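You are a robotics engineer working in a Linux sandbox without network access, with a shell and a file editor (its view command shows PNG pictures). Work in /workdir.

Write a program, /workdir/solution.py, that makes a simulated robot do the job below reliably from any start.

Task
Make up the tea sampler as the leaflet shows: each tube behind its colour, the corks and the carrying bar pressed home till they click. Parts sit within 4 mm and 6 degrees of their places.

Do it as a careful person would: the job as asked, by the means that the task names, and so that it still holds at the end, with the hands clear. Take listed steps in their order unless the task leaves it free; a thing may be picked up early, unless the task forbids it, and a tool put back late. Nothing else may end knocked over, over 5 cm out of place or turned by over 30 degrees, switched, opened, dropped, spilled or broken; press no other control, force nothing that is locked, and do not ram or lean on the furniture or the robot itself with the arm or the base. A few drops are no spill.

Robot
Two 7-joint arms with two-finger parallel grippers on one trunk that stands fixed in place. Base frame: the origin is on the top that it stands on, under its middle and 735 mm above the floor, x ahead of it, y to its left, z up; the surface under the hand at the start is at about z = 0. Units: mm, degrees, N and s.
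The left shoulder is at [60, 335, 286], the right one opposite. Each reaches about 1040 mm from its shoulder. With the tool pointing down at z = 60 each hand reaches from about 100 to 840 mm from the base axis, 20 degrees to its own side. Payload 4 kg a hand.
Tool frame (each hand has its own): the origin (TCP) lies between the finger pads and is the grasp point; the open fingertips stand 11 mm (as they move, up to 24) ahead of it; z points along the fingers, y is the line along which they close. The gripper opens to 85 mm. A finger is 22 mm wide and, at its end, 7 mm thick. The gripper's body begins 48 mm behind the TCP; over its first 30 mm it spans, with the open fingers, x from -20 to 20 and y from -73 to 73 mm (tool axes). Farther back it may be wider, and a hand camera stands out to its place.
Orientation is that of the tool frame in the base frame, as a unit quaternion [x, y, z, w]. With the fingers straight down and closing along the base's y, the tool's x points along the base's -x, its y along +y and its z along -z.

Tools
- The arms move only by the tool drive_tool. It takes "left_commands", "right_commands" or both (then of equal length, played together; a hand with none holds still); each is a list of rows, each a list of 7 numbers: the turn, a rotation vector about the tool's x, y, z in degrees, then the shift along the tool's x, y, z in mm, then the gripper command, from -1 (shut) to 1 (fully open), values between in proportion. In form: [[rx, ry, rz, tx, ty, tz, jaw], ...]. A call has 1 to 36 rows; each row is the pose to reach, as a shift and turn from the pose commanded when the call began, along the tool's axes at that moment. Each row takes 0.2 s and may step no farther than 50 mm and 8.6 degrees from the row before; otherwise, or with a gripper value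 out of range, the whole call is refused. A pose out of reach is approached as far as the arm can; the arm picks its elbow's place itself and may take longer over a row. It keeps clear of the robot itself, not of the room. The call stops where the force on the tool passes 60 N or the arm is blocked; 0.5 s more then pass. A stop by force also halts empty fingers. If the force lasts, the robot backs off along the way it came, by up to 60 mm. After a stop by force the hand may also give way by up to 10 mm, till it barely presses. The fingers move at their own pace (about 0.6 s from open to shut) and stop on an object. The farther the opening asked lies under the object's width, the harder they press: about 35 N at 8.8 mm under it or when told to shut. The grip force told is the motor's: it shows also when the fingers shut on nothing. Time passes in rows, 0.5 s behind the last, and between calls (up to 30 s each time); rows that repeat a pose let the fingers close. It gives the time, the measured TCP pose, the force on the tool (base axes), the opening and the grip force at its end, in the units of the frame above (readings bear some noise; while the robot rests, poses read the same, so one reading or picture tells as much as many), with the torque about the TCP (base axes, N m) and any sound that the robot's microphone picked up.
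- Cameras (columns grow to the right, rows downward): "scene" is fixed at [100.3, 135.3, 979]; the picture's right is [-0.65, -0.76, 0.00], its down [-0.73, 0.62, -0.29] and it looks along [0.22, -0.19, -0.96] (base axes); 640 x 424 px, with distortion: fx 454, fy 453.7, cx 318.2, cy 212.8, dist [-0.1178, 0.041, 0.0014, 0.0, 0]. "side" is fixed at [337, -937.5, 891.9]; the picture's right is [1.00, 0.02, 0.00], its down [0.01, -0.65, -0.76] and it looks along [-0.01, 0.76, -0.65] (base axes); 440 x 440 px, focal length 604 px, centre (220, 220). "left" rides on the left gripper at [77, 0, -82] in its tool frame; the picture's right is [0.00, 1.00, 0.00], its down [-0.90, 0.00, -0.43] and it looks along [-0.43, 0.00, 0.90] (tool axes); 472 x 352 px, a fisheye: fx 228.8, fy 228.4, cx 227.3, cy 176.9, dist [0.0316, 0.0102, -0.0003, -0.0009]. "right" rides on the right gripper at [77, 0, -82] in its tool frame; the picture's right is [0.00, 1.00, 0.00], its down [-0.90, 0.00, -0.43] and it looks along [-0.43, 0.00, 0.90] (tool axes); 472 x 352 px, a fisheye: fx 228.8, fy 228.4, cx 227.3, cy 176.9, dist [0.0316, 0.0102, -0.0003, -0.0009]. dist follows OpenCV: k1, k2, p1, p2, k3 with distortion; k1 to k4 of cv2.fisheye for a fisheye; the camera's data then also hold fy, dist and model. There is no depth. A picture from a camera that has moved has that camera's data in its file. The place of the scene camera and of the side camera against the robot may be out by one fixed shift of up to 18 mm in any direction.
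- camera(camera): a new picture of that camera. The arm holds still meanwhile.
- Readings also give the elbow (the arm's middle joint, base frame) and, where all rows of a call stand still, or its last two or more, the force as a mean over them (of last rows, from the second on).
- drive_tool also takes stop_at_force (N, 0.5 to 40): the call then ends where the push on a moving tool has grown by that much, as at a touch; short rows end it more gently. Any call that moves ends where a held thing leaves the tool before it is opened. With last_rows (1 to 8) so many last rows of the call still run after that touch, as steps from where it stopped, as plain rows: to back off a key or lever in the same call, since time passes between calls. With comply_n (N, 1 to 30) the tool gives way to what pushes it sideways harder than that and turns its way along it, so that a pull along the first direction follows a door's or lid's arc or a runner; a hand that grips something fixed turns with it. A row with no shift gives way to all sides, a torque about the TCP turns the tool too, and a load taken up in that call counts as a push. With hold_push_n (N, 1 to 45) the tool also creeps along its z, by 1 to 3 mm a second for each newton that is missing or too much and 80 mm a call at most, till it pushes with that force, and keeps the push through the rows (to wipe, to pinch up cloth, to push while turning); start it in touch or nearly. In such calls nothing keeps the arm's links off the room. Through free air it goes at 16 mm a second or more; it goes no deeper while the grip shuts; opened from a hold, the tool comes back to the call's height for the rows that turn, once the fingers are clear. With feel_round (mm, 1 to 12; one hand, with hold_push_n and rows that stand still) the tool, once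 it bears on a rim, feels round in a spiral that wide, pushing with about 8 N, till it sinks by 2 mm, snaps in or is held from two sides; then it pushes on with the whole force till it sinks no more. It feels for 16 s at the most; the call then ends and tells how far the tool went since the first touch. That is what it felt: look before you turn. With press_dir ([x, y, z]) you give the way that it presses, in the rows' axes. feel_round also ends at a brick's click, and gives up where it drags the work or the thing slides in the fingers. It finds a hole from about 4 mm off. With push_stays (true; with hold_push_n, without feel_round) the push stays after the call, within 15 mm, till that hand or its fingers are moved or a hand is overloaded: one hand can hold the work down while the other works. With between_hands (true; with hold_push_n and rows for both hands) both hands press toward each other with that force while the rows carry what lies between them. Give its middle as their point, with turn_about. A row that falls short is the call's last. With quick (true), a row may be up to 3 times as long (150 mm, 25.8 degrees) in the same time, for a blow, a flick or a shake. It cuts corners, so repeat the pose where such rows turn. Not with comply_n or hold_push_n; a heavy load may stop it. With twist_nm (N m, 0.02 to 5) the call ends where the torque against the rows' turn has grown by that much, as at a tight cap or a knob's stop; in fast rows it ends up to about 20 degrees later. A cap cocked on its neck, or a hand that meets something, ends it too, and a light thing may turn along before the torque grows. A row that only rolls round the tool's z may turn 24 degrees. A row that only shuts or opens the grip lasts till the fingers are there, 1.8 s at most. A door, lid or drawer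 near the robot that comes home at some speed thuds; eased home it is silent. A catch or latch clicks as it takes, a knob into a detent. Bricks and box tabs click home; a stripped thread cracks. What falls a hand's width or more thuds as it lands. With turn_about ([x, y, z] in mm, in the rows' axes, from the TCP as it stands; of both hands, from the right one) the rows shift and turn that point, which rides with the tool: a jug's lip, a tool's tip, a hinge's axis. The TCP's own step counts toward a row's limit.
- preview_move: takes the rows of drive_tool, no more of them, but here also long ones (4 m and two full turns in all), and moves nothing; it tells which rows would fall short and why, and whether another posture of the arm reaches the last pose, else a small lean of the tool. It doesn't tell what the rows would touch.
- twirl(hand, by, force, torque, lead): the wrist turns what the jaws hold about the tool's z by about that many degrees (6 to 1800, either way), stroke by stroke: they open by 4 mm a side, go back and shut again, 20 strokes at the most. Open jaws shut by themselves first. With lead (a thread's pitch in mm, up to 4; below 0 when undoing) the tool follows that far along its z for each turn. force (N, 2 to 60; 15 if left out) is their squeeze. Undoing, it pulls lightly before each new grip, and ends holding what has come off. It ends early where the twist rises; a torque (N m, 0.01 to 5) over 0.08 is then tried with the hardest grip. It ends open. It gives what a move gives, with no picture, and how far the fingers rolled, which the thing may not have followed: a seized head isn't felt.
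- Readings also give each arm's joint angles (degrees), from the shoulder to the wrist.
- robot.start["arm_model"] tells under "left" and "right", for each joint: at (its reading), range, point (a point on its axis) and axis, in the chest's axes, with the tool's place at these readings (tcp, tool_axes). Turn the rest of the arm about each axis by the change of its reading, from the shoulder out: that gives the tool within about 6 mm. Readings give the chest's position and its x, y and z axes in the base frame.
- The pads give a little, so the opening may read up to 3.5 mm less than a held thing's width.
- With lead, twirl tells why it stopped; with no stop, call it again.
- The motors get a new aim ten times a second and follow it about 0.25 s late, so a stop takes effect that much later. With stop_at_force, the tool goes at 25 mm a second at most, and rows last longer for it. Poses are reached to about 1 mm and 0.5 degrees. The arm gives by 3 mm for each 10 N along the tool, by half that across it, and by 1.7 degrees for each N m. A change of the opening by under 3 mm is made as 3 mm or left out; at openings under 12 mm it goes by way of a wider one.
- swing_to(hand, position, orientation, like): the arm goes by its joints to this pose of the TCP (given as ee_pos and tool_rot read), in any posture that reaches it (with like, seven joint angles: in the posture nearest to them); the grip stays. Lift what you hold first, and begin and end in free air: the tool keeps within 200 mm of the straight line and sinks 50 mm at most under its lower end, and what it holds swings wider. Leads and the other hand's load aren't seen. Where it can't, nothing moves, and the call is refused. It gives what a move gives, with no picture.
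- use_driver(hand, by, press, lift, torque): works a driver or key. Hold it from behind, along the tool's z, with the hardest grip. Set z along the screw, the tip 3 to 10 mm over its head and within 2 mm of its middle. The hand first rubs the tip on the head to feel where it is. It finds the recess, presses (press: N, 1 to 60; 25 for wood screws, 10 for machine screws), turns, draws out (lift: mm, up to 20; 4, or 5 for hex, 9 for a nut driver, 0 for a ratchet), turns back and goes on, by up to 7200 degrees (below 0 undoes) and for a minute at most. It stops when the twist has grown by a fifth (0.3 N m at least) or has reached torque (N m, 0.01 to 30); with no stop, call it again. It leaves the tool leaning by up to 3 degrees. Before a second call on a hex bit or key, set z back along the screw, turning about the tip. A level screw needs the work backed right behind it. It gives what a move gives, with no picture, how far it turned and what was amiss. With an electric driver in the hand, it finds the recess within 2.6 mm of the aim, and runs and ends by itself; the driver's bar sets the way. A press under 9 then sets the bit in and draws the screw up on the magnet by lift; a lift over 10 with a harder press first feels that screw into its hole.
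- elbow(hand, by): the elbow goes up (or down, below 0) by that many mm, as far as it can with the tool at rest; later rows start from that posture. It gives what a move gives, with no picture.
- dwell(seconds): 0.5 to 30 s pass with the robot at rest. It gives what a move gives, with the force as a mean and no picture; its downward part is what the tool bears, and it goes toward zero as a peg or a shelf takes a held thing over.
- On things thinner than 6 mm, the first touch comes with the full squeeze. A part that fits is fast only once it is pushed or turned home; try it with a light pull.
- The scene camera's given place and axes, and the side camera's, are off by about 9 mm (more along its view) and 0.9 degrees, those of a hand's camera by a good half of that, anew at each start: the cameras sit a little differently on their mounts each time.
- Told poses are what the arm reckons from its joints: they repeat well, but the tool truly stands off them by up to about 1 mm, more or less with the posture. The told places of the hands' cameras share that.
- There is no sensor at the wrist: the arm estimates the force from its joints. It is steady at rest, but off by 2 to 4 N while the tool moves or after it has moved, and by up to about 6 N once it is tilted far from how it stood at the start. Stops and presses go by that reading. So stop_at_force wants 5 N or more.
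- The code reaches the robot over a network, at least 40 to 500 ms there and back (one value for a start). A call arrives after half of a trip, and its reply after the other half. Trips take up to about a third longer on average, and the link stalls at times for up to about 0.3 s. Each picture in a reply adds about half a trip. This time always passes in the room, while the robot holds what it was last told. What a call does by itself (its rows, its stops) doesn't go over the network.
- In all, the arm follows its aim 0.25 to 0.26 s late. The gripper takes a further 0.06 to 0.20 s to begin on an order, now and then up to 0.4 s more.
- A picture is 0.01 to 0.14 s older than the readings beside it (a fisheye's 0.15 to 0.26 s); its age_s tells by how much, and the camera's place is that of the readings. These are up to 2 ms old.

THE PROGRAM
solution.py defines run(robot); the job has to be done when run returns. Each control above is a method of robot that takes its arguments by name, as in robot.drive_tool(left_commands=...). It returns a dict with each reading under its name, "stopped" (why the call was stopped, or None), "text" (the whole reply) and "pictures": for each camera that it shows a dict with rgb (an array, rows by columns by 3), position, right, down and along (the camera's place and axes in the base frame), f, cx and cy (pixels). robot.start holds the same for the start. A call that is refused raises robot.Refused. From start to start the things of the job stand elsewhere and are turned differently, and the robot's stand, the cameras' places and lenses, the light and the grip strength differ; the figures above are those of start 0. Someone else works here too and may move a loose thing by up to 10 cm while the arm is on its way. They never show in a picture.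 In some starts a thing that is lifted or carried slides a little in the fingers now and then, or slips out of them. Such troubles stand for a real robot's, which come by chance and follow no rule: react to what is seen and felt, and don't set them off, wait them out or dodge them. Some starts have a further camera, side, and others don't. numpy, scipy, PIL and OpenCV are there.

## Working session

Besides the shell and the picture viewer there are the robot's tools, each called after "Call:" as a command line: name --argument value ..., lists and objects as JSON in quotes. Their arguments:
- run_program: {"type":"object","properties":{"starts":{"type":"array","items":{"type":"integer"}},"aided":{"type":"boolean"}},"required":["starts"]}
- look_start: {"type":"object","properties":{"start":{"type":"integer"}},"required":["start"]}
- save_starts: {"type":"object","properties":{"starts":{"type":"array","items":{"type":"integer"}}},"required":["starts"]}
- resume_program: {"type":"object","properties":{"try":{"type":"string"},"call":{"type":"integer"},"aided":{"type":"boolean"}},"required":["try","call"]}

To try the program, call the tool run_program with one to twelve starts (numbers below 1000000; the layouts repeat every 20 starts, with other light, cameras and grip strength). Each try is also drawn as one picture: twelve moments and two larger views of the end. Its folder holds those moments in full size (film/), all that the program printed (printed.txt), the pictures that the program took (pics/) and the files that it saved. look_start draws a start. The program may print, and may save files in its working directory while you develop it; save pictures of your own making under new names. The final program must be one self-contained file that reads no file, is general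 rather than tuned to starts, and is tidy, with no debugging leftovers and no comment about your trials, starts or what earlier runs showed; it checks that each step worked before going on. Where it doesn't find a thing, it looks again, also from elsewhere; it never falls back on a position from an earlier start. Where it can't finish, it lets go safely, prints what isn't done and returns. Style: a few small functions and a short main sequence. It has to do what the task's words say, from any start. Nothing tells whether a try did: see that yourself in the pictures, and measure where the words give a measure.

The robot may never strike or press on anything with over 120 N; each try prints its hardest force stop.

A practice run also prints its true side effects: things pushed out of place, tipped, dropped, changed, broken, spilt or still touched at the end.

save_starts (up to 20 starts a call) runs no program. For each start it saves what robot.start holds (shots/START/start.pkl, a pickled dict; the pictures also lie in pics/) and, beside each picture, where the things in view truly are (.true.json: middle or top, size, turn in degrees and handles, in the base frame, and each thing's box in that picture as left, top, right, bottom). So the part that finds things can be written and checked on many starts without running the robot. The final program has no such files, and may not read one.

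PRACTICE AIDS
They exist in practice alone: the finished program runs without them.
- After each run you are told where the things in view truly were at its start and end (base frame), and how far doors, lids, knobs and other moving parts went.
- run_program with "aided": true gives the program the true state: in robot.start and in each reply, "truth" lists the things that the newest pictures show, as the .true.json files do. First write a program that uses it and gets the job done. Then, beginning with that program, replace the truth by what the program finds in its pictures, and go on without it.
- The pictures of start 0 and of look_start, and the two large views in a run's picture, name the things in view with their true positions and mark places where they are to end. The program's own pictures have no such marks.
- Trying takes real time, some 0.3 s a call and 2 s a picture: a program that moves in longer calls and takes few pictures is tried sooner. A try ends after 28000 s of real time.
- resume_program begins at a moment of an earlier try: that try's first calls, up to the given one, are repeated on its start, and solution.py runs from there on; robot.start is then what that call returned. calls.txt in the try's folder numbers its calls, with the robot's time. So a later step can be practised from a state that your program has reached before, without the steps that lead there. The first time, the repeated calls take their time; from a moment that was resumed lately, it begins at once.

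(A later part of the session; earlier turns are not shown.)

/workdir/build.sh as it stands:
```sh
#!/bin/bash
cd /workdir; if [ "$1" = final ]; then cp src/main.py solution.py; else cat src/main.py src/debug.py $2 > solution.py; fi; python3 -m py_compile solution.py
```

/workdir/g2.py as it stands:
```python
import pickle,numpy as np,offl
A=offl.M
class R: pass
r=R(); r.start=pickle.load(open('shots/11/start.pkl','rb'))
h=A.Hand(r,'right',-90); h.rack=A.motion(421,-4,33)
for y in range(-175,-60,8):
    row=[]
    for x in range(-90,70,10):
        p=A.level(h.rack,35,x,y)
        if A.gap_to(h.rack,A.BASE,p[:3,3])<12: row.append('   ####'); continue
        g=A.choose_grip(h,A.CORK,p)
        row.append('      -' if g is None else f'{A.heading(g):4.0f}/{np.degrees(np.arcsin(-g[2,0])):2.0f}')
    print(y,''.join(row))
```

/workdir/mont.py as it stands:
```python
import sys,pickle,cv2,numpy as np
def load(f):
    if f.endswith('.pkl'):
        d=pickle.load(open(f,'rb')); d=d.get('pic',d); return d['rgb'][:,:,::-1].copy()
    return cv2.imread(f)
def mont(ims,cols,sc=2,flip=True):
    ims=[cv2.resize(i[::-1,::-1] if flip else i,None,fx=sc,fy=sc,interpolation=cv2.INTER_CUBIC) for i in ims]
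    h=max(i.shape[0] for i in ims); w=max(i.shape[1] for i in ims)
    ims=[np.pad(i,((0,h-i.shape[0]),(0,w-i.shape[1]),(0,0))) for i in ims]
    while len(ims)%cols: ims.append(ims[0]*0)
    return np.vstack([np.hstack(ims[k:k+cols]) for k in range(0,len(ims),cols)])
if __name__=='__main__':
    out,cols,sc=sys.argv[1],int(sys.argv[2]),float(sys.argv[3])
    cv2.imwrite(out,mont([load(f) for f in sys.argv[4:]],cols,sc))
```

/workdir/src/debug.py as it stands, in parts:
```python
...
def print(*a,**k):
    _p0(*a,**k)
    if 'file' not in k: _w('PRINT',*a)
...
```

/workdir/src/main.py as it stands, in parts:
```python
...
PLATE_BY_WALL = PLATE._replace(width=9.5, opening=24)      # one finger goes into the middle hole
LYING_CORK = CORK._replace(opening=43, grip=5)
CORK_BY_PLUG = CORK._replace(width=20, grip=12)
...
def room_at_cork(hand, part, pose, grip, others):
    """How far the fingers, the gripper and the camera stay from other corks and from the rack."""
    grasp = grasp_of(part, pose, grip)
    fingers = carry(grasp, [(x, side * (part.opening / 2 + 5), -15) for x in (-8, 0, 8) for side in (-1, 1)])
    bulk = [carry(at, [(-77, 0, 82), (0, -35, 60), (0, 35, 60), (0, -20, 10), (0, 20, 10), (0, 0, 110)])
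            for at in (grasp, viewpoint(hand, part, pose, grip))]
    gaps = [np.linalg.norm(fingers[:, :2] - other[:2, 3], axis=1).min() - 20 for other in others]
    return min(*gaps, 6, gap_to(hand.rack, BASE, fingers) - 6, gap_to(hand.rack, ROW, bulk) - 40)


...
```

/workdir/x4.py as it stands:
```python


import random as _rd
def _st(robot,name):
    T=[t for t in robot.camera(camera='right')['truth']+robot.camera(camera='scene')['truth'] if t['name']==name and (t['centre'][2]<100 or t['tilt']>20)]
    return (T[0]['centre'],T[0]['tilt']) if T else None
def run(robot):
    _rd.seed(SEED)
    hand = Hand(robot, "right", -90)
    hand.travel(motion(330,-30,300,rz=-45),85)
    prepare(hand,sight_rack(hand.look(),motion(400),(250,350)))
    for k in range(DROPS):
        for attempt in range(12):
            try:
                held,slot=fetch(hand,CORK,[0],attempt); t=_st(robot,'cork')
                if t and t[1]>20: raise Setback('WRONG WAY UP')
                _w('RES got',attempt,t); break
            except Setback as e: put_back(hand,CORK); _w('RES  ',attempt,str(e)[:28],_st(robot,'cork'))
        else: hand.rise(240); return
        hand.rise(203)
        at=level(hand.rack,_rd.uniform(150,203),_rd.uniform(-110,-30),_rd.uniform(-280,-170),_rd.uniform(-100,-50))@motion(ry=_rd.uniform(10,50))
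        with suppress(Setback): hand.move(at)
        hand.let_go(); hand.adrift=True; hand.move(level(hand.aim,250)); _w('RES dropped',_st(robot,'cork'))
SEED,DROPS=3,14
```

Call:
resume_program --try "037_start136" --call 610 --aided true

```text
start 136: the program ran to its end; ended at 1536 s after 287 calls; force stops 0; side effects: none; picture: runs/039_start136/film.png
truly, at the start (base frame, mm): hole plate middle [311.0, -104.0, 21.0], turned -90.0 degrees; green tea tube middle [291.0, 96.0, 57.0], turned -90.0 degrees; yellow tea tube middle [291.0, 216.0, 57.0], turned -90.0 degrees; red tea tube middle [391.0, 126.0, 57.0], turned -90.0 degrees; blue tea tube middle [291.0, 156.0, 57.0], turned -90.0 degrees; white tea tube middle [391.0, 186.0, 57.0], turned -90.0 degrees; cork middle [297.0, -316.0, 22.0], turned 103.0 degrees; cork middle [301.0, -364.0, 22.0], turned -90.0 degrees; cork middle [301.0, -424.0, 22.0], turned -90.0 degrees; cork middle [381.0, -334.0, 22.0], turned -90.0 degrees; cork middle [381.0, -394.0, 22.0], turned -90.0 degrees; carrying bar middle [241.0, -104.0, 26.0], turned -90.0 degrees; sampler rack middle [413.0, -104.0, 79.0], turned -90.0 degrees; sampler work board middle [351.0, -104.0, 16.0], turned -90.0 degrees; sampler leaflet middle [616.0, -224.0, 133.0], turned -90.0 degrees
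truly, at the end (base frame, mm): hole plate middle [422.0, -104.0, 71.0], turned -90.0 degrees; green tea tube middle [421.0, -18.0, 75.0], turned -90.0 degrees; yellow tea tube middle [422.0, -60.0, 75.0], turned -90.0 degrees; red tea tube middle [422.0, -104.0, 75.0], turned -90.0 degrees; blue tea tube middle [422.0, -146.0, 75.0], turned -90.0 degrees; white tea tube middle [421.0, -190.0, 75.0], turned -90.0 degrees; cork middle [421.0, -190.0, 123.0], turned 74.0 degrees; cork middle [422.0, -60.0, 123.0], turned -90.0 degrees; cork middle [354.0, -200.0, 22.0], turned 12.0 degrees; cork middle [422.0, -146.0, 123.0], turned -90.0 degrees; cork middle [422.0, -104.0, 123.0], turned -90.0 degrees; carrying bar middle [241.0, -104.0, 26.0], turned -90.0 degrees; sampler rack middle [414.0, -104.0, 79.0], turned -90.0 degrees; sampler work board middle [351.0, -104.0, 16.0], turned -90.0 degrees; sampler leaflet middle [616.0, -224.0, 133.0], turned -90.0 degrees
```

```bash
cd /workdir && grep "RES\|touch\|short" runs/039_start136/log.txt | grep -v "tip_over" | cut -c1-170
```

```text
RES   0 none is in sight ([354.0, -200.0, 22.0], 71)
#45 1103.1 r pick  {'stop_at_force': 8} [357.3, -199.6, 63.5] F [-0.2, -0.6, -0.2] w 43.6 0.1 el [ 332 -418  595] j -16 44 -51 119 38 45 106 ['stopped in row 3 (right han
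RES   1 the fingers didn't get down  ([354.0, -200.0, 22.0], 71)
#71 1158.8 r pick  {'stop_at_force': 8} [358.5, -196.8, 62.7] F [0.8, -1.3, -0.3] w 43.2 0.1 el [ 319 -353  617] j -4 39 -38 118 30 44 142 ['stopped in row 3 (right hand)
RES   2 the fingers didn't get down  ([354.0, -200.0, 22.0], 71)
#93 1204.2 r pick  {'stop_at_force': 8} [359.0, -198.6, 62.3] F [-0.1, -0.5, 0.1] w 42.8 0.0 el [ 291 -311  637] j 6 34 -20 119 11 38 147 ['stopped in row 4 (right hand):
RES   3 the fingers didn't get down  ([354.0, -200.0, 22.0], 71)
#119 1258.5 r pick  {'stop_at_force': 8} [358.2, -199.5, 63.2] F [0.0, -0.8, -0.1] w 43.6 0.1 el [ 282 -306  643] j 8 32 -15 120 4 36 141 ['stopped in row 3 (right hand):
RES   4 the fingers didn't get down  ([354.0, -200.0, 22.0], 71)
#141 1303.7 r pick  {'stop_at_force': 8} [357.6, -197.9, 62.8] F [1.8, -0.3, 1.8] w 42.8 0.1 el [ 301 -321  631] j 4 35 -26 118 20 41 151 ['stopped in row 3 (right hand):
RES   5 the fingers didn't get down  ([354.0, -200.0, 22.0], 71)
#159 1336.6 r pick  {'stop_at_force': 8} [355.9, -198.1, 57.1] F [1.7, -0.6, 0.7] w 43.6 0.0 el [ 277 -300  645] j 9 32 -17 124 14 30 143 ['stopped in row 5 (right hand):
RES   6 the fingers didn't get down  ([354.0, -200.0, 22.0], 71)
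#185 1388.0 r pick  {'stop_at_force': 8} [357.3, -199.1, 63.3] F [0.2, -0.2, -1.1] w 43.2 0.1 el [ 296 -341  634] j -1 34 -28 120 16 37 128 ['stopped in row 3 (right hand
RES   7 the fingers didn't get down  ([354.0, -200.0, 22.0], 71)
RES   8 none is in sight ([354.0, -200.0, 22.0], 71)
#223 1462.8 r pick  {'stop_at_force': 8} [355.0, -198.2, 57.6] F [1.6, -0.8, -0.1] w 43.6 0.1 el [ 281 -308  643] j 7 32 -20 124 16 31 141 ['stopped in row 4 (right hand)
RES   9 the fingers didn't get down  ([354.0, -200.0, 22.0], 71)
#245 1504.4 r pick  {'stop_at_force': 8} [358.8, -199.9, 62.7] F [-0.9, -0.2, 1.9] w 43.6 0.1 el [ 291 -328  638] j 2 34 -22 120 11 36 134 ['stopped in row 3 (right hand)
RES   10 the fingers didn't get down  ([354.0, -200.0, 22.0], 71)
RES   11 none is in sight ([354.0, -200.0, 22.0], 71)
```

```bash
cd /workdir && grep -B12 "RES   [126] the fing" runs/039_start136/log.txt | grep -v "locate\|PIC" | cut -c1-190; f=$(grep -B14 "RES   2 the fing" runs/039_start136/log.txt | grep PIC | awk '{print "runs/039_start136/"$3".pkl"}'); echo $f; python3 mont.py v/a.png 2 1.6 $f
```

```text
#37 1082.0 r inspect   [301.3, -181.2, 200.3] F [0.8, 0.5, -1.4] w 40.8 0.1 el [ 126 -359  700] j -18 11 -55 122 11 52 31 
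#38 1085.7 r inspect   [236.6, -218.6, 200.1] F [0.3, 0.3, -0.6] w 40.8 0.0 el [ 132 -444  685] j -52 20 -96 129 19 58 124 
#39 1091.1 r inspect  {'stop_at_force': 12} [236.1, -219.0, 84.9] F [1.4, -1.2, 0.1] w 40.8 0.1 el [ 249 -390  657] j -15 29 -58 142 41 33 103 
    cork_posture lean 71 [ 238.7  -206.32  179.85] score 0.40 TRUE carrying bar d [  -2.3  -102.32    1.  ] yaw -90.0 tilt 0
    choose_grip turn 45 tilt 10 reach 371
#41 1093.3 r tip_cork   [236.9, -218.8, 200.5] F [-0.2, 0.8, -0.9] w 40.4 0.2 el [ 123 -436  688] j -54 18 -96 129 17 57 127 
#42 1094.7 r tip_cork   [340.8, -194.7, 200.1] F [-0.1, -0.3, -0.5] w 43.6 0.1 el [ 234 -435  654] j -28 30 -68 111 21 65 116 
#43 1100.3 r tip_cork  {'stop_at_force': 12} [340.6, -195.0, 80.0] F [0.7, -0.6, -1.7] w 43.6 0.0 el [ 317 -418  607] j -17 41 -54 121 35 46 106 
#44 1102.0 r pick  {'stop_at_force': 12} [357.2, -199.8, 65.2] F [-1.5, 1.6, -2.3] w 43.6 0.1 el [ 331 -419  595] j -17 43 -52 119 38 46 106 
#45 1103.1 r pick  {'stop_at_force': 8} [357.3, -199.6, 63.5] F [-0.2, -0.6, -0.2] w 43.6 0.1 el [ 332 -418  595] j -16 44 -51 119 38 45 106 ['stopped in row 3 (right hand): touch']
RES   1 the fingers didn't get down  ([354.0, -200.0, 22.0], 71)
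--
#63 1138.8 r inspect   [398.2, 54.5, 200.4] F [0.0, 0.2, -0.3] w 40.4 0.0 el [ 242 -188  638] j 39 34 -15 82 9 66 64 
#64 1141.0 r inspect   [335.7, -196.7, 200.3] F [1.7, 0.7, 0.2] w 40.4 0.1 el [ 208 -375  677] j -14 22 -42 109 5 65 135 
#65 1146.4 r inspect  {'stop_at_force': 12} [335.9, -197.3, 84.6] F [1.3, -1.0, 0.6] w 40.4 0.1 el [ 296 -369  632] j -8 35 -36 118 14 45 129 
    cork_posture lean 71 [ 353.46 -198.96  -60.15] score 0.49 TRUE cork d [-0.54  1.04 -9.  ] yaw 12.0 tilt 71
    choose_grip turn 75 tilt 10 reach 382
#67 1148.5 r tip_cork   [335.9, -197.0, 199.8] F [1.9, -0.8, -0.3] w 40.4 0.0 el [ 209 -378  676] j -15 22 -43 110 6 65 134 
#68 1150.3 r tip_cork   [340.7, -201.5, 200.1] F [1.2, -0.8, -0.9] w 43.2 0.0 el [ 209 -374  677] j -14 22 -49 110 14 65 154 
#69 1155.8 r tip_cork  {'stop_at_force': 12} [340.8, -201.7, 79.7] F [0.4, 0.1, -0.5] w 43.2 0.1 el [ 300 -359  631] j -5 36 -40 120 27 45 143 
#70 1157.5 r pick  {'stop_at_force': 12} [358.0, -197.5, 65.1] F [1.5, 0.0, -0.4] w 43.2 0.0 el [ 319 -355  617] j -4 39 -38 117 29 45 142 
#71 1158.8 r pick  {'stop_at_force': 8} [358.5, -196.8, 62.7] F [0.8, -1.3, -0.3] w 43.2 0.1 el [ 319 -353  617] j -4 39 -38 118 30 44 142 ['stopped in row 3 (right hand): touch']
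RES   2 the fingers didn't get down  ([354.0, -200.0, 22.0], 71)
--
    choose_grip turn -0 tilt -0 reach 331
#152 1319.7 r inspect   [350.1, -191.4, 200.1] F [0.9, 1.4, -0.7] w 40.4 0.0 el [ 140 -330  699] j 4 11 -24 117 6 53 148 
#153 1325.1 r inspect  {'stop_at_force': 12} [349.9, -191.3, 84.6] F [1.1, 0.3, -0.7] w 40.4 0.1 el [ 238 -303  666] j 10 26 -19 127 16 30 138 
    cork_posture lean 71 [ 353.42 -198.41  -60.15] score 0.61 TRUE cork d [-0.58  1.59 -9.  ] yaw 12.0 tilt 71
    choose_grip turn 60 tilt 5 reach 354
#155 1327.1 r tip_cork   [351.1, -191.3, 199.6] F [-0.4, -0.8, -0.6] w 40.4 0.1 el [ 141 -330  699] j 4 11 -24 117 6 53 148 
#156 1328.0 r tip_cork   [346.8, -198.5, 200.0] F [0.2, 0.5, -0.1] w 43.6 0.1 el [ 158 -331  695] j 3 14 -24 114 4 58 151 
#157 1333.6 r tip_cork  {'stop_at_force': 12} [346.3, -198.5, 80.1] F [1.1, -0.1, 0.5] w 43.6 0.1 el [ 255 -310  658] j 8 28 -20 124 13 34 143 
#158 1335.0 r pick  {'stop_at_force': 12} [355.7, -198.1, 65.5] F [0.7, -0.2, -0.5] w 43.6 0.0 el [ 271 -303  649] j 9 31 -18 123 13 32 144 
#159 1336.6 r pick  {'stop_at_force': 8} [355.9, -198.1, 57.1] F [1.7, -0.6, 0.7] w 43.6 0.0 el [ 277 -300  645] j 9 32 -17 124 14 30 143 ['stopped in row 5 (right hand): touch']
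RES   6 the fingers didn't get down  ([354.0, -200.0, 22.0], 71)
runs/039_start136/024_r_inspect.pkl
```

View /workdir/v/a.png

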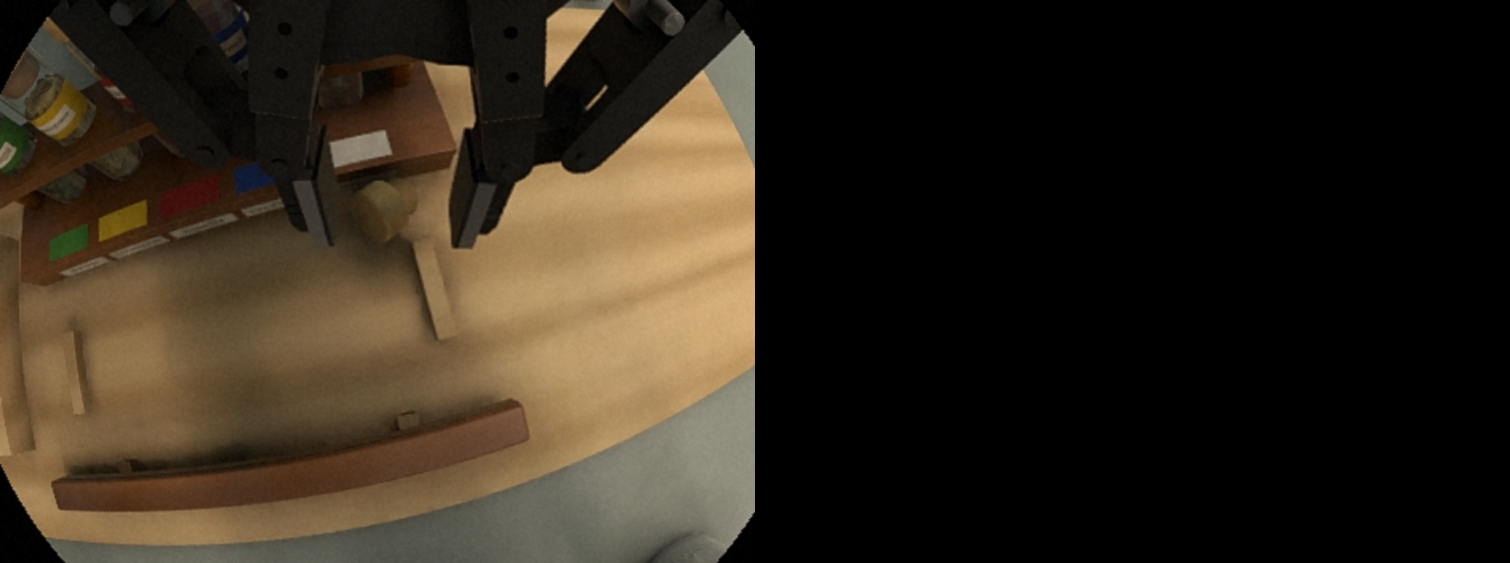

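```bash
cd /workdir && ls runs/039_start136/film | head -20; python3 - <<'EOF'
import cv2,numpy as np
a=cv2.imread('start0/pics/000_side.png'); print(a.shape)
cv2.imwrite('v/a.png',cv2.resize(a[:330,100:440],None,fx=3.5,fy=3.5,interpolation=cv2.INTER_CUBIC))
EOF
```

```text
00_475s.png
01_528s.png
02_622s.png
03_694s.png
04_814s.png
05_904s.png
06_1052s.png
07_1159s.png
08_1304s.png
09_1388s.png
10_1505s.png
11_1536s.png
(440, 440, 3)
```

View /workdir/runs/039_start136/film.png

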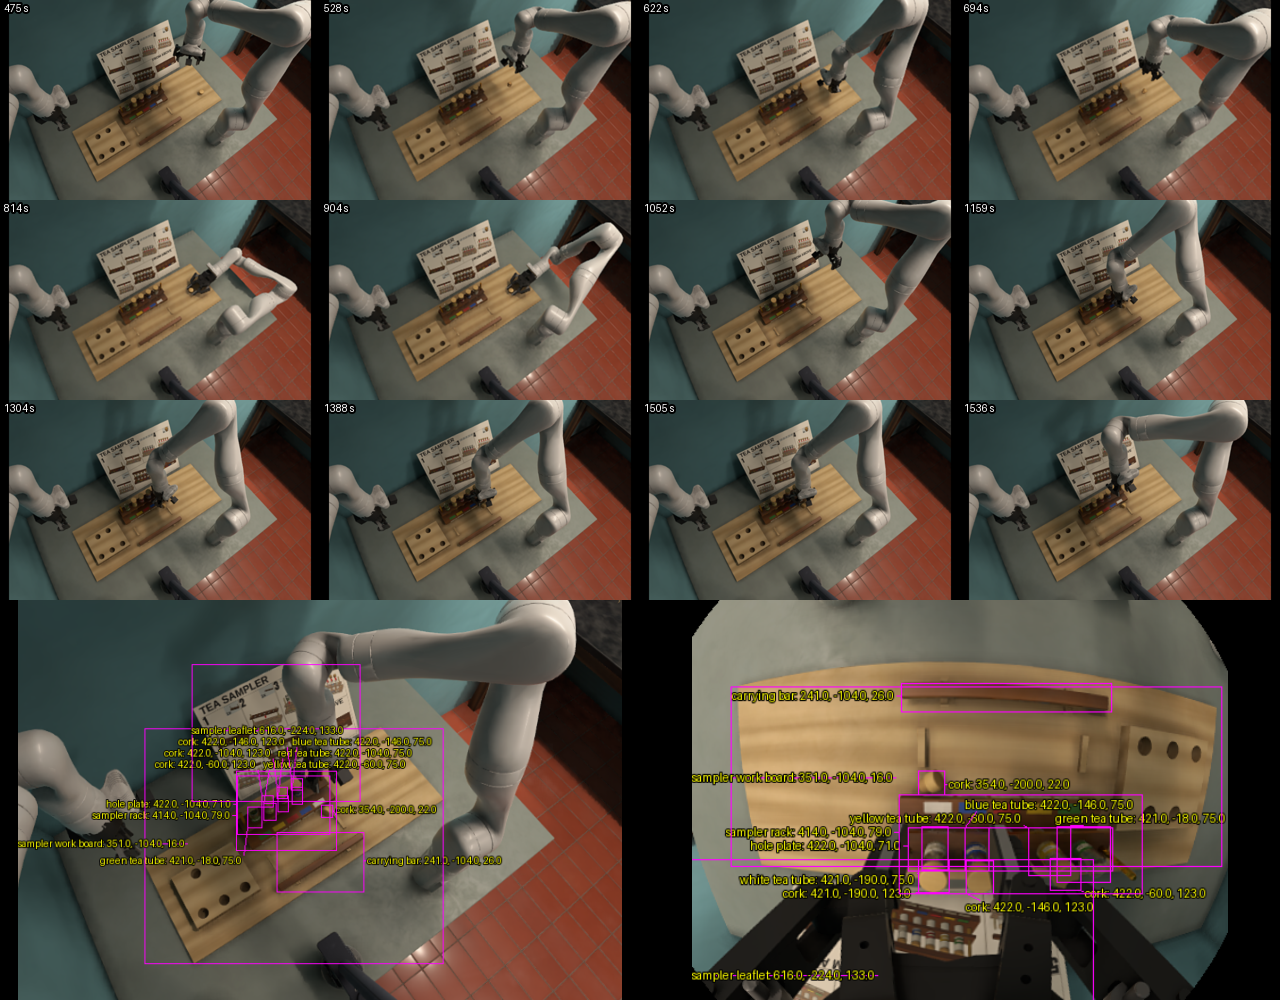

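```bash
cd /workdir && python3 - <<'EOF'
s=open('src/main.py').read()
def rep(a,b):
    global s
    assert a in s,a
    s=s.replace(a,b)
rep("(0, 20, 10), (0, 0, 110)])","(0, 20, 10), (20, 0, 95)])")
open('src/main.py','w').write(s)
EOF
python3 g2.py | head -8; ./build.sh dev x4.py
```

```text
Traceback (most recent call last):
  File "/workdir/g2.py", line 11, in <module>
    g=A.choose_grip(h,A.CORK,p)
TypeError: choose_grip() missing 2 required positional arguments: 'others' and 'attempt'
```

Call:
resume_program --try "037_start136" --call 610 --aided true

```text
start 136: the program ran to its end; ended at 1465 s after 259 calls; force stops 0; side effects: none; picture: runs/040_start136/film.png
truly, at the start (base frame, mm): hole plate middle [311.0, -104.0, 21.0], turned -90.0 degrees; green tea tube middle [291.0, 96.0, 57.0], turned -90.0 degrees; yellow tea tube middle [291.0, 216.0, 57.0], turned -90.0 degrees; red tea tube middle [391.0, 126.0, 57.0], turned -90.0 degrees; blue tea tube middle [291.0, 156.0, 57.0], turned -90.0 degrees; white tea tube middle [391.0, 186.0, 57.0], turned -90.0 degrees; cork middle [297.0, -316.0, 22.0], turned 103.0 degrees; cork middle [301.0, -364.0, 22.0], turned -90.0 degrees; cork middle [301.0, -424.0, 22.0], turned -90.0 degrees; cork middle [381.0, -334.0, 22.0], turned -90.0 degrees; cork middle [381.0, -394.0, 22.0], turned -90.0 degrees; carrying bar middle [241.0, -104.0, 26.0], turned -90.0 degrees; sampler rack middle [413.0, -104.0, 79.0], turned -90.0 degrees; sampler work board middle [351.0, -104.0, 16.0], turned -90.0 degrees; sampler leaflet middle [616.0, -224.0, 133.0], turned -90.0 degrees
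truly, at the end (base frame, mm): hole plate middle [421.0, -104.0, 71.0], turned -90.0 degrees; green tea tube middle [421.0, -18.0, 75.0], turned -90.0 degrees; yellow tea tube middle [422.0, -60.0, 75.0], turned -90.0 degrees; red tea tube middle [422.0, -103.0, 75.0], turned -90.0 degrees; blue tea tube middle [422.0, -146.0, 75.0], turned -90.0 degrees; white tea tube middle [421.0, -190.0, 75.0], turned -90.0 degrees; cork middle [421.0, -190.0, 123.0], turned 74.0 degrees; cork middle [422.0, -60.0, 123.0], turned -90.0 degrees; cork middle [353.0, -212.0, 22.0], turned 6.0 degrees; cork middle [422.0, -146.0, 123.0], turned -90.0 degrees; cork middle [422.0, -103.0, 123.0], turned -90.0 degrees; carrying bar middle [241.0, -104.0, 26.0], turned -90.0 degrees; sampler rack middle [413.0, -104.0, 79.0], turned -90.0 degrees; sampler work board middle [351.0, -104.0, 16.0], turned -90.0 degrees; sampler leaflet middle [616.0, -224.0, 133.0], turned -90.0 degrees
```

```bash
cd /workdir && grep "RES\|touch\|short" runs/040_start136/log.txt | grep -v "tip_over" | cut -c1-170
```

```text
RES   0 none is in sight ([354.0, -200.0, 22.0], 71)
RES   1 the fingers missed it ([350.0, -204.0, 22.0], 71)
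RES   2 none is in sight ([350.0, -204.0, 22.0], 71)
RES   3 the fingers missed it ([350.0, -205.0, 22.0], 72)
RES   4 the fingers missed it ([350.0, -207.0, 22.0], 72)
#122 1246.7 r pick  {'stop_at_force': 8} [351.4, -205.3, 57.7] F [-0.8, 1.7, 1.2] w 43.2 0.1 el [ 379 -472  521] j -22 57 -73 124 63 61 107 ['stopped in row 4 (right hand
RES   5 the fingers didn't get down  ([350.0, -207.0, 22.0], 72)
RES   6 the fingers missed it ([350.0, -209.0, 22.0], 71)
RES   7 the fingers missed it ([354.0, -210.0, 22.0], 71)
RES   8 none is in sight ([354.0, -210.0, 22.0], 71)
#198 1394.6 r pick  {'stop_at_force': 8} [357.8, -202.4, 52.5] F [-0.7, -0.5, 2.8] w 43.6 0.1 el [ 267 -291  650] j 12 30 -14 129 20 23 137 ['stopped in row 6 (right hand
RES   9 the fingers didn't get down  ([354.0, -210.0, 22.0], 71)
RES   10 the fingers missed it ([353.0, -212.0, 22.0], 71)
RES   11 none is in sight ([353.0, -212.0, 22.0], 71)
```

```bash
cd /workdir && grep -B9 "RES   [1346] the fing" runs/040_start136/log.txt | grep "pick\|choose\|RES" | cut -c1-150
```

```text
    choose_grip turn 60 tilt -0 reach 331
#44 1098.5 r pick  {'stop_at_force': 12} [354.4, -198.9, 65.8] F [0.1, 0.2, 1.2] w 43.6 0.1 el [ 324 -414  603] j -16 42 -57 127 56 42 99 
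#45 1100.5 r pick  {'stop_at_force': 8} [355.0, -199.0, 40.0] F [0.8, 0.3, -1.6] w 43.6 0.1 el [ 342 -401  590] j -13 44 -52 128 62 39 94 
#46 1101.9 r pick   [355.0, -199.0, 39.9] F [0.9, 0.2, -1.6] w 32.4 39.6 el [ 342 -401  590] j -13 44 -52 128 62 39 94 
#47 1103.0 r pick   [355.0, -199.0, 39.9] F [0.8, 0.2, -1.6] w 42.8 0.0 el [ 342 -401  590] j -13 44 -52 128 62 39 94 
RES   1 the fingers missed it ([350.0, -204.0, 22.0], 71)
    choose_grip turn 60 tilt -0 reach 325
#75 1152.6 r pick  {'stop_at_force': 12} [350.7, -203.1, 65.7] F [0.2, 0.2, -0.7] w 42.8 0.1 el [ 341 -443  578] j -20 47 -65 128 62 49 93 
#76 1154.6 r pick  {'stop_at_force': 8} [350.5, -203.3, 40.0] F [-0.5, 0.9, 0.9] w 42.8 0.0 el [ 358 -433  565] j -17 49 -61 129 67 46 89 
#77 1156.0 r pick   [350.6, -203.4, 40.3] F [-0.5, 0.9, 1.1] w 32.8 39.5 el [ 358 -433  565] j -17 49 -61 129 67 46 89 
#78 1157.3 r pick   [350.5, -203.4, 40.3] F [-0.6, 1.0, 0.9] w 43.2 0.1 el [ 358 -433  565] j -17 49 -61 129 67 46 89 
RES   3 the fingers missed it ([350.0, -205.0, 22.0], 72)
    choose_grip turn 45 tilt 5 reach 345
#98 1196.2 r pick  {'stop_at_force': 12} [352.1, -204.9, 65.7] F [0.1, 0.1, -1.2] w 42.8 0.1 el [ 342 -454  572] j -22 48 -64 124 54 49 88 
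#99 1198.2 r pick  {'stop_at_force': 8} [350.3, -204.7, 39.5] F [0.8, 0.7, -0.6] w 42.8 0.1 el [ 358 -444  560] j -19 50 -60 125 59 46 85 
#100 1199.4 r pick   [350.3, -204.7, 39.5] F [0.8, 0.7, -0.6] w 32.4 39.7 el [ 358 -444  560] j -19 50 -60 125 59 46 85 
#101 1200.5 r pick   [350.3, -204.7, 39.5] F [0.8, 0.7, -0.7] w 43.6 0.0 el [ 358 -444  560] j -19 50 -60 125 59 46 85 
RES   4 the fingers missed it ([350.0, -207.0, 22.0], 72)
    choose_grip none
    choose_grip turn 60 tilt -0 reach 324
#139 1280.8 r pick  {'stop_at_force': 12} [350.1, -205.9, 66.0] F [1.5, 0.2, 0.5] w 43.2 0.0 el [ 253 -302  659] j 10 28 -17 129 18 25 139 
#140 1282.8 r pick  {'stop_at_force': 8} [350.5, -206.0, 39.5] F [0.0, 0.2, 0.3] w 43.2 0.1 el [ 277 -288  644] j 12 32 -14 130 21 20 137 
#141 1284.0 r pick   [350.6, -206.0, 39.6] F [0.0, 0.2, 0.2] w 32.0 39.8 el [ 277 -288  644] j 12 32 -14 130 21 20 137 
#142 1285.2 r pick   [350.6, -206.0, 39.6] F [0.0, 0.2, 0.3] w 42.8 0.1 el [ 277 -288  644] j 12 32 -14 130 21 20 137 
RES   6 the fingers missed it ([350.0, -209.0, 22.0], 71)
```

```bash
cd /workdir && sed -i 's/LYING_CORK = CORK._replace(opening=43, grip=5)/LYING_CORK = CORK._replace(width=30, opening=43, grip=5)/' src/main.py && sed -i 's/A.CORK,p)/A.CORK,p,[],0)/' g2.py && python3 g2.py | head -7; ./build.sh dev x4.py
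```

```text
-175  -90/-0 -90/-0 -90/-0 -90/-0 -90/-0 -75/-0 -75/-0-150/-0 -60/-0-135/-0-120/-0 -30/-0-105/-0-105/-0 -90/-0 -90/-0
-167  -90/-0 -90/-0 -90/-0 -90/-0 -90/-0 -90/-0 -75/-0 -75/-0-135/-0-120/-0 -45/-0-105/-0-105/-0 150/-0 -90/-0 -90/-0
-159  -90/-0 -90/-0 -90/-0 -90/-0 -90/-0 -90/-0      -      -      -      -      -      -      - -90/-0 -90/-0 -90/-0
-151  -90/-0-105/-0-105/-0 -90/-0  75/-0  75/-0      -      -      -      -      -      -      - 105/-0 105/-0-180/-0
-143  -90/-0 -15/-0  -0/-0-105/-0   ####   ####   ####   ####   ####   ####   ####   ####   ####   ####-180/-0-180/-0
-135  -90/-0 -15/-0  -0/-0   ####   ####   ####   ####   ####   ####   ####   ####   ####   ####   #### 120/-0-165/-0
-127  -90/-0 -15/-0  -0/-0   ####   ####   ####   ####   ####   ####   ####   ####   ####   ####   ####      --165/-0
```

Call:
resume_program --try "037_start136" --call 610 --aided true

```text
start 136: the program ran to its end; ended at 3112 s after 1190 calls; force stops 0; side effects: none; picture: runs/041_start136/film.png
truly, at the start (base frame, mm): hole plate middle [311.0, -104.0, 21.0], turned -90.0 degrees; green tea tube middle [291.0, 96.0, 57.0], turned -90.0 degrees; yellow tea tube middle [291.0, 216.0, 57.0], turned -90.0 degrees; red tea tube middle [391.0, 126.0, 57.0], turned -90.0 degrees; blue tea tube middle [291.0, 156.0, 57.0], turned -90.0 degrees; white tea tube middle [391.0, 186.0, 57.0], turned -90.0 degrees; cork middle [297.0, -316.0, 22.0], turned 103.0 degrees; cork middle [301.0, -364.0, 22.0], turned -90.0 degrees; cork middle [301.0, -424.0, 22.0], turned -90.0 degrees; cork middle [381.0, -334.0, 22.0], turned -90.0 degrees; cork middle [381.0, -394.0, 22.0], turned -90.0 degrees; carrying bar middle [241.0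, -104.0, 26.0], turned -90.0 degrees; sampler rack middle [413.0, -104.0, 79.0], turned -90.0 degrees; sampler work board middle [351.0, -104.0, 16.0], turned -90.0 degrees; sampler leaflet middle [616.0, -224.0, 133.0], turned -90.0 degrees
truly, at the end (base frame, mm): hole plate middle [421.0, -104.0, 71.0], turned -90.0 degrees; green tea tube middle [421.0, -18.0, 75.0], turned -90.0 degrees; yellow tea tube middle [422.0, -60.0, 75.0], turned -90.0 degrees; red tea tube middle [422.0, -103.0, 75.0], turned -90.0 degrees; blue tea tube middle [422.0, -146.0, 75.0], turned -90.0 degrees; white tea tube middle [421.0, -190.0, 75.0], turned -90.0 degrees; cork middle [421.0, -190.0, 123.0], turned 74.0 degrees; cork middle [422.0, -60.0, 123.0], turned -90.0 degrees; cork middle [373.0, -296.0, 22.0], turned 112.0 degrees; cork middle [422.0, -146.0, 123.0], turned -90.0 degrees; cork middle [422.0, -103.0, 123.0], turned -90.0 degrees; carrying bar middle [241.0, -104.0, 26.0], turned -90.0 degrees; sampler rack middle [413.0, -104.0, 79.0], turned -90.0 degrees; sampler leaflet middle [616.0, -224.0, 133.0], turned -90.0 degrees; sampler work board middle [351.0, -104.0, 16.0], turned -90.0 degrees
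```

```bash
cd /workdir && grep "RES\|touch\|short" runs/041_start136/log.txt | grep -v "tip_over" | cut -c1-170
```

```text
RES   0 none is in sight ([354.0, -200.0, 22.0], 71)
#41 1090.6 r pick  {'stop_at_force': 8} [356.0, -198.5, 57.9] F [1.9, -0.4, 0.2] w 43.6 0.1 el [ 336 -420  591] j -16 44 -55 123 49 44 93 ['stopped in row 4 (right hand):
RES   1 the fingers didn't get down  ([354.0, -200.0, 22.0], 71)
#63 1133.7 r pick  {'stop_at_force': 8} [355.8, -197.9, 57.4] F [0.2, 1.6, 0.9] w 43.6 0.0 el [ 285 -312  641] j 6 33 -23 124 22 32 150 ['stopped in row 4 (right hand): t
RES   2 the fingers didn't get down  ([354.0, -200.0, 22.0], 71)
RES   3 it lay the wrong way up and  ([346.0, -386.0, 23.0], 94)
RES   4 none is in sight ([315.0, -325.0, 23.0], 94)
RES   5 it lay the wrong way up and  ([335.0, -381.0, 22.0], 0)
RES got 6 ([335.0, -381.0, 53.0], 1)
RES dropped ([354.0, -345.0, 23.0], 94)
RES   0 it lay the wrong way up and  ([341.0, -380.0, 22.0], 0)
RES got 1 ([340.0, -379.0, 53.0], 1)
RES dropped ([297.0, -231.0, 22.0], 180)
RES   0 it lay the wrong way up and  ([341.0, -376.0, 22.0], 71)
RES   1 it lay the wrong way up and  ([341.0, -373.0, 22.0], 0)
RES got 2 ([340.0, -373.0, 52.0], 1)
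RES dropped ([347.0, -294.0, 23.0], 94)
RES   0 it lay the wrong way up and  ([339.0, -381.0, 22.0], 0)
RES got 1 ([339.0, -381.0, 52.0], 0)
RES dropped ([360.0, -288.0, 23.0], 94)
RES   0 it lay the wrong way up and  ([340.0, -381.0, 22.0], 0)
RES got 1 ([339.0, -380.0, 53.0], 1)
RES dropped ([300.0, -264.0, 23.0], 94)
RES   0 it lay the wrong way up and  ([339.0, -380.0, 22.0], 0)
RES got 1 ([338.0, -380.0, 52.0], 1)
RES dropped ([413.0, -376.0, 23.0], 94)
RES   0 none is in sight ([413.0, -376.0, 23.0], 94)
RES   1 none is in sight ([413.0, -376.0, 23.0], 94)
RES   2 none is in sight ([413.0, -376.0, 23.0], 94)
RES   3 none is in sight ([413.0, -376.0, 23.0], 94)
#488 1985.1 r put_back  {'stop_at_force': 8} [410.4, -365.5, 44.7] F [-1.1, 0.1, 0.8] w 26.8 40.0 el [ 276 -455  624] j -29 37 -31 123 39 30 73 ['stopped in row 10 (right
RES   4 WRONG WAY UP ([414.0, -375.0, 23.0], 94)
RES   5 the fingers missed it ([415.0, -376.0, 23.0], 94)
#533 2069.4 r put_back  {'stop_at_force': 8} [415.3, -364.4, 45.3] F [0.1, 1.9, 1.9] w 26.4 40.0 el [ 281 -393  638] j -14 33 -12 123 15 25 81 ['stopped in row 10 (right 
RES   6 WRONG WAY UP ([421.0, -375.0, 22.0], 94)
RES   7 WRONG WAY UP ([422.0, -374.0, 23.0], 94)
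RES   8 it lay the wrong way up and  ([336.0, -380.0, 22.0], 0)
RES got 9 ([335.0, -380.0, 52.0], 1)
RES dropped ([373.0, -324.0, 22.0], 0)
RES got 0 ([373.0, -324.0, 52.0], 1)
RES dropped ([373.0, -336.0, 23.0], 94)
RES   0 it lay the wrong way up and  ([340.0, -380.0, 22.0], 0)
RES got 1 ([339.0, -380.0, 53.0], 1)
RES dropped ([284.0, -327.0, 23.0], 94)
RES   0 it lay the wrong way up and  ([341.0, -375.0, 22.0], 94)
RES   1 it lay the wrong way up and  ([344.0, -381.0, 22.0], 0)
RES got 2 ([344.0, -381.0, 52.0], 1)
RES dropped ([344.0, -350.0, 22.0], 180)
RES   0 it lay the wrong way up and  ([339.0, -377.0, 22.0], 71)
RES   1 it lay the wrong way up and  ([339.0, -375.0, 22.0], 0)
RES got 2 ([339.0, -375.0, 52.0], 0)
RES dropped ([397.0, -314.0, 22.0], 180)
RES   0 it lay the wrong way up and  ([338.0, -376.0, 22.0], 71)
RES   1 it lay the wrong way up and  ([340.0, -374.0, 22.0], 0)
RES got 2 ([340.0, -374.0, 52.0], 1)
RES dropped ([379.0, -273.0, 22.0], 71)
RES   0 it lay the wrong way up and  ([330.0, -379.0, 22.0], 94)
RES   1 none is in sight ([330.0, -379.0, 22.0], 94)
RES   2 none is in sight ([330.0, -379.0, 22.0], 94)
RES   3 it lay the wrong way up and  ([341.0, -380.0, 22.0], 0)
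RES got 4 ([341.0, -380.0, 52.0], 1)
RES dropped ([307.0, -259.0, 23.0], 94)
RES   0 none is in sight ([307.0, -259.0, 23.0], 94)
RES   1 it lay the wrong way up and  ([340.0, -379.0, 22.0], 0)
RES got 2 ([340.0, -380.0, 53.0], 1)
RES dropped ([373.0, -296.0, 22.0], 180)
```

```bash
cd /workdir && sed -n '/RES dropped (\[413/,/RES got 9/p' runs/041_start136/log.txt | grep "RES\|cork_posture\|PIC.*inspect\|search" | cut -c1-150 | grep -v "bar d" | head -60
```

```text
RES dropped ([413.0, -376.0, 23.0], 94)
    search (410,-365):0.58 (383,-220):0.33 (417,-232):0.32 (333,-218):0.32 (444,-231):0.31 (474,-475):0.28 (315,-475):0.22 (247,-226):0.22 (470,-214):
#420 PIC 097_r_inspect
    cork_posture lean 180 [ 413.96 -366.89   -0.1 ] score 0.41 TRUE cork d [ 0.96  9.11 -7.  ] yaw 22.0 tilt 94
#424 PIC 098_r_inspect
RES   0 none is in sight ([413.0, -376.0, 23.0], 94)
    search (408,-366):0.61 (476,-479):0.29 (333,-480):0.23 (431,-480):0.22 (373,-480):0.21 (478,-352):0.21 (423,-225):0.21 (435,-346):0.21 (286,-480):
    search (454,6):0.45 (448,-81):0.41 (380,-220):0.39 (381,-24):0.37 (427,-8):0.36 (381,-53):0.36 (382,-140):0.36 (450,-181):0.36 (244,-221):0.34 (37
#436 PIC 103_r_inspect
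    cork_posture lean 94 [ 414.15 -375.59  -60.1 ] score 0.45 TRUE cork d [ 1.15  0.41 -7.  ] yaw 22.0 tilt 94
#440 PIC 104_r_inspect
RES   1 none is in sight ([413.0, -376.0, 23.0], 94)
    search (413,-375):0.50 (383,-229):0.34 (328,-214):0.33 (480,-473):0.29 (403,-205):0.28 (432,-214):0.28 (307,-237):0.28 (374,-474):0.22 (469,-229):
    search (424,-20):0.37 (244,13):0.36 (425,-165):0.36 (396,54):0.36 (442,-53):0.34 (441,29):0.34 (418,-92):0.34 (379,-54):0.33 (318,26):0.32 (379,-1
#452 PIC 109_r_inspect
    cork_posture lean 94 [ 413.1  -376.33  -60.1 ] score 0.43 TRUE cork d [ 0.1  -0.33 -7.  ] yaw 22.0 tilt 94
#456 PIC 110_r_inspect
RES   2 none is in sight ([413.0, -376.0, 23.0], 94)
    search (409,-365):0.58 (383,-230):0.33 (445,-231):0.32 (414,-231):0.31 (478,-475):0.30 (331,-220):0.30 (480,-309):0.23 (229,-475):0.23 (375,-475):
    search (436,-12):0.58 (379,-54):0.37 (382,-221):0.33 (381,-194):0.32 (383,-139):0.31 (436,-200):0.31 (441,-64):0.30 (444,23):0.30 (385,-12):0.30 (
#468 PIC 115_r_inspect
    cork_posture lean 180 [ 414.06 -366.89   -0.1 ] score 0.39 TRUE cork d [ 1.06  9.11 -7.  ] yaw 22.0 tilt 94
RES   3 none is in sight ([413.0, -376.0, 23.0], 94)
    search (408,-366):0.61 (477,-480):0.26 (443,-226):0.25 (312,-480):0.22 (432,-345):0.22 (430,-480):0.21 (477,-271):0.21 (225,-480):0.21 (382,-221):
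    search (444,2):0.46 (381,-224):0.43 (449,-80):0.40 (380,-140):0.37 (244,-222):0.36 (382,-183):0.36 (380,-54):0.35 (382,-23):0.32 (380,-108):0.32 (
#480 PIC 120_r_inspect
    cork_posture lean 0 [ 410.31 -366.23   -0.1 ] score 0.47 TRUE cork d [-2.69  9.77 -7.  ] yaw 22.0 tilt 94
RES   4 WRONG WAY UP ([414.0, -375.0, 23.0], 94)
    search (412,-362):0.49 (383,-219):0.35 (333,-213):0.32 (431,-205):0.27 (482,-473):0.26 (309,-238):0.26 (434,-472):0.24 (468,-202):0.23 (339,-472):
    search (442,-54):0.41 (398,54):0.39 (418,-94):0.38 (306,-176):0.37 (428,-123):0.35 (425,-21):0.34 (323,27):0.34 (426,-165):0.34 (383,-221):0.34 (4
#502 PIC 125_r_inspect
    cork_posture lean 180 [ 417.07 -364.99   -0.1 ] score 0.47 TRUE cork d [ 3.07 10.01 -7.  ] yaw 11.0 tilt 94
#506 PIC 126_r_inspect
RES   5 the fingers missed it ([415.0, -376.0, 23.0], 94)
    search (412,-364):0.57 (383,-221):0.37 (444,-231):0.34 (329,-218):0.29 (478,-474):0.26 (417,-229):0.24 (429,-475):0.22 (469,-212):0.22 (371,-475):
    search (434,-11):0.50 (379,-139):0.36 (432,-109):0.34 (443,-38):0.34 (382,-22):0.34 (321,22):0.33 (381,-67):0.32 (382,-223):0.32 (307,-176):0.30 (
#525 PIC 131_r_inspect
    cork_posture lean 0 [ 414.87 -364.24   -0.1 ] score 0.52 TRUE cork d [-0.13 11.76 -6.  ] yaw 9.0 tilt 94
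RES   6 WRONG WAY UP ([421.0, -375.0, 22.0], 94)
    search (417,-364):0.52 (472,-480):0.30 (426,-227):0.24 (369,-480):0.21 (437,-342):0.21 (429,-480):0.21 (480,-272):0.21 (335,-479):0.20 (224,-480):
    search (441,1):0.47 (380,-152):0.42 (383,-224):0.40 (448,-181):0.36 (380,-107):0.36 (380,-67):0.35 (443,-54):0.34 (379,-29):0.34 (450,-82):0.34 (3
#547 PIC 136_r_inspect
    cork_posture lean 0 [ 419.32 -363.15   -0.1 ] score 0.60 TRUE cork d [-1.68 11.85 -7.  ] yaw 2.0 tilt 94
RES   7 WRONG WAY UP ([422.0, -374.0, 23.0], 94)
    search (422,-372):0.51 (383,-219):0.33 (429,-204):0.32 (328,-213):0.29 (305,-237):0.27 (481,-471):0.26 (434,-472):0.24 (413,-226):0.24 (338,-472):
    search (409,55):0.38 (440,-53):0.38 (244,13):0.38 (425,-165):0.36 (382,-220):0.35 (380,-54):0.34 (382,19):0.33 (437,-17):0.33 (387,-248):0.32 (382
#568 PIC 141_r_inspect
    cork_posture lean 94 [ 422.1 -373.9  -75.1] score 0.60 TRUE cork d [ 0.1  0.1 -7. ] yaw 12.0 tilt 94
#572 PIC 142_r_inspect
RES   8 it lay the wrong way up and  ([336.0, -380.0, 22.0], 0)
    search (337,-380):0.79 (446,-231):0.34 (382,-220):0.33 (332,-218):0.33 (417,-232):0.28 (478,-475):0.28 (429,-474):0.24 (333,-475):0.23 (471,-211):
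    search (434,-11):0.50 (445,-37):0.36 (435,-107):0.33 (381,-224):0.32 (417,-251):0.32 (435,-207):0.32 (381,-23):0.31 (382,-109):0.31 (379,-195):0.3
#598 PIC 147_r_inspect
    cork_posture lean 0 [ 335.99 -380.65   -0.1 ] score 0.64 TRUE cork d [-0.01 -0.65  0.  ] yaw 48.0 tilt 0
RES got 9 ([335.0, -380.0, 52.0], 1)
```

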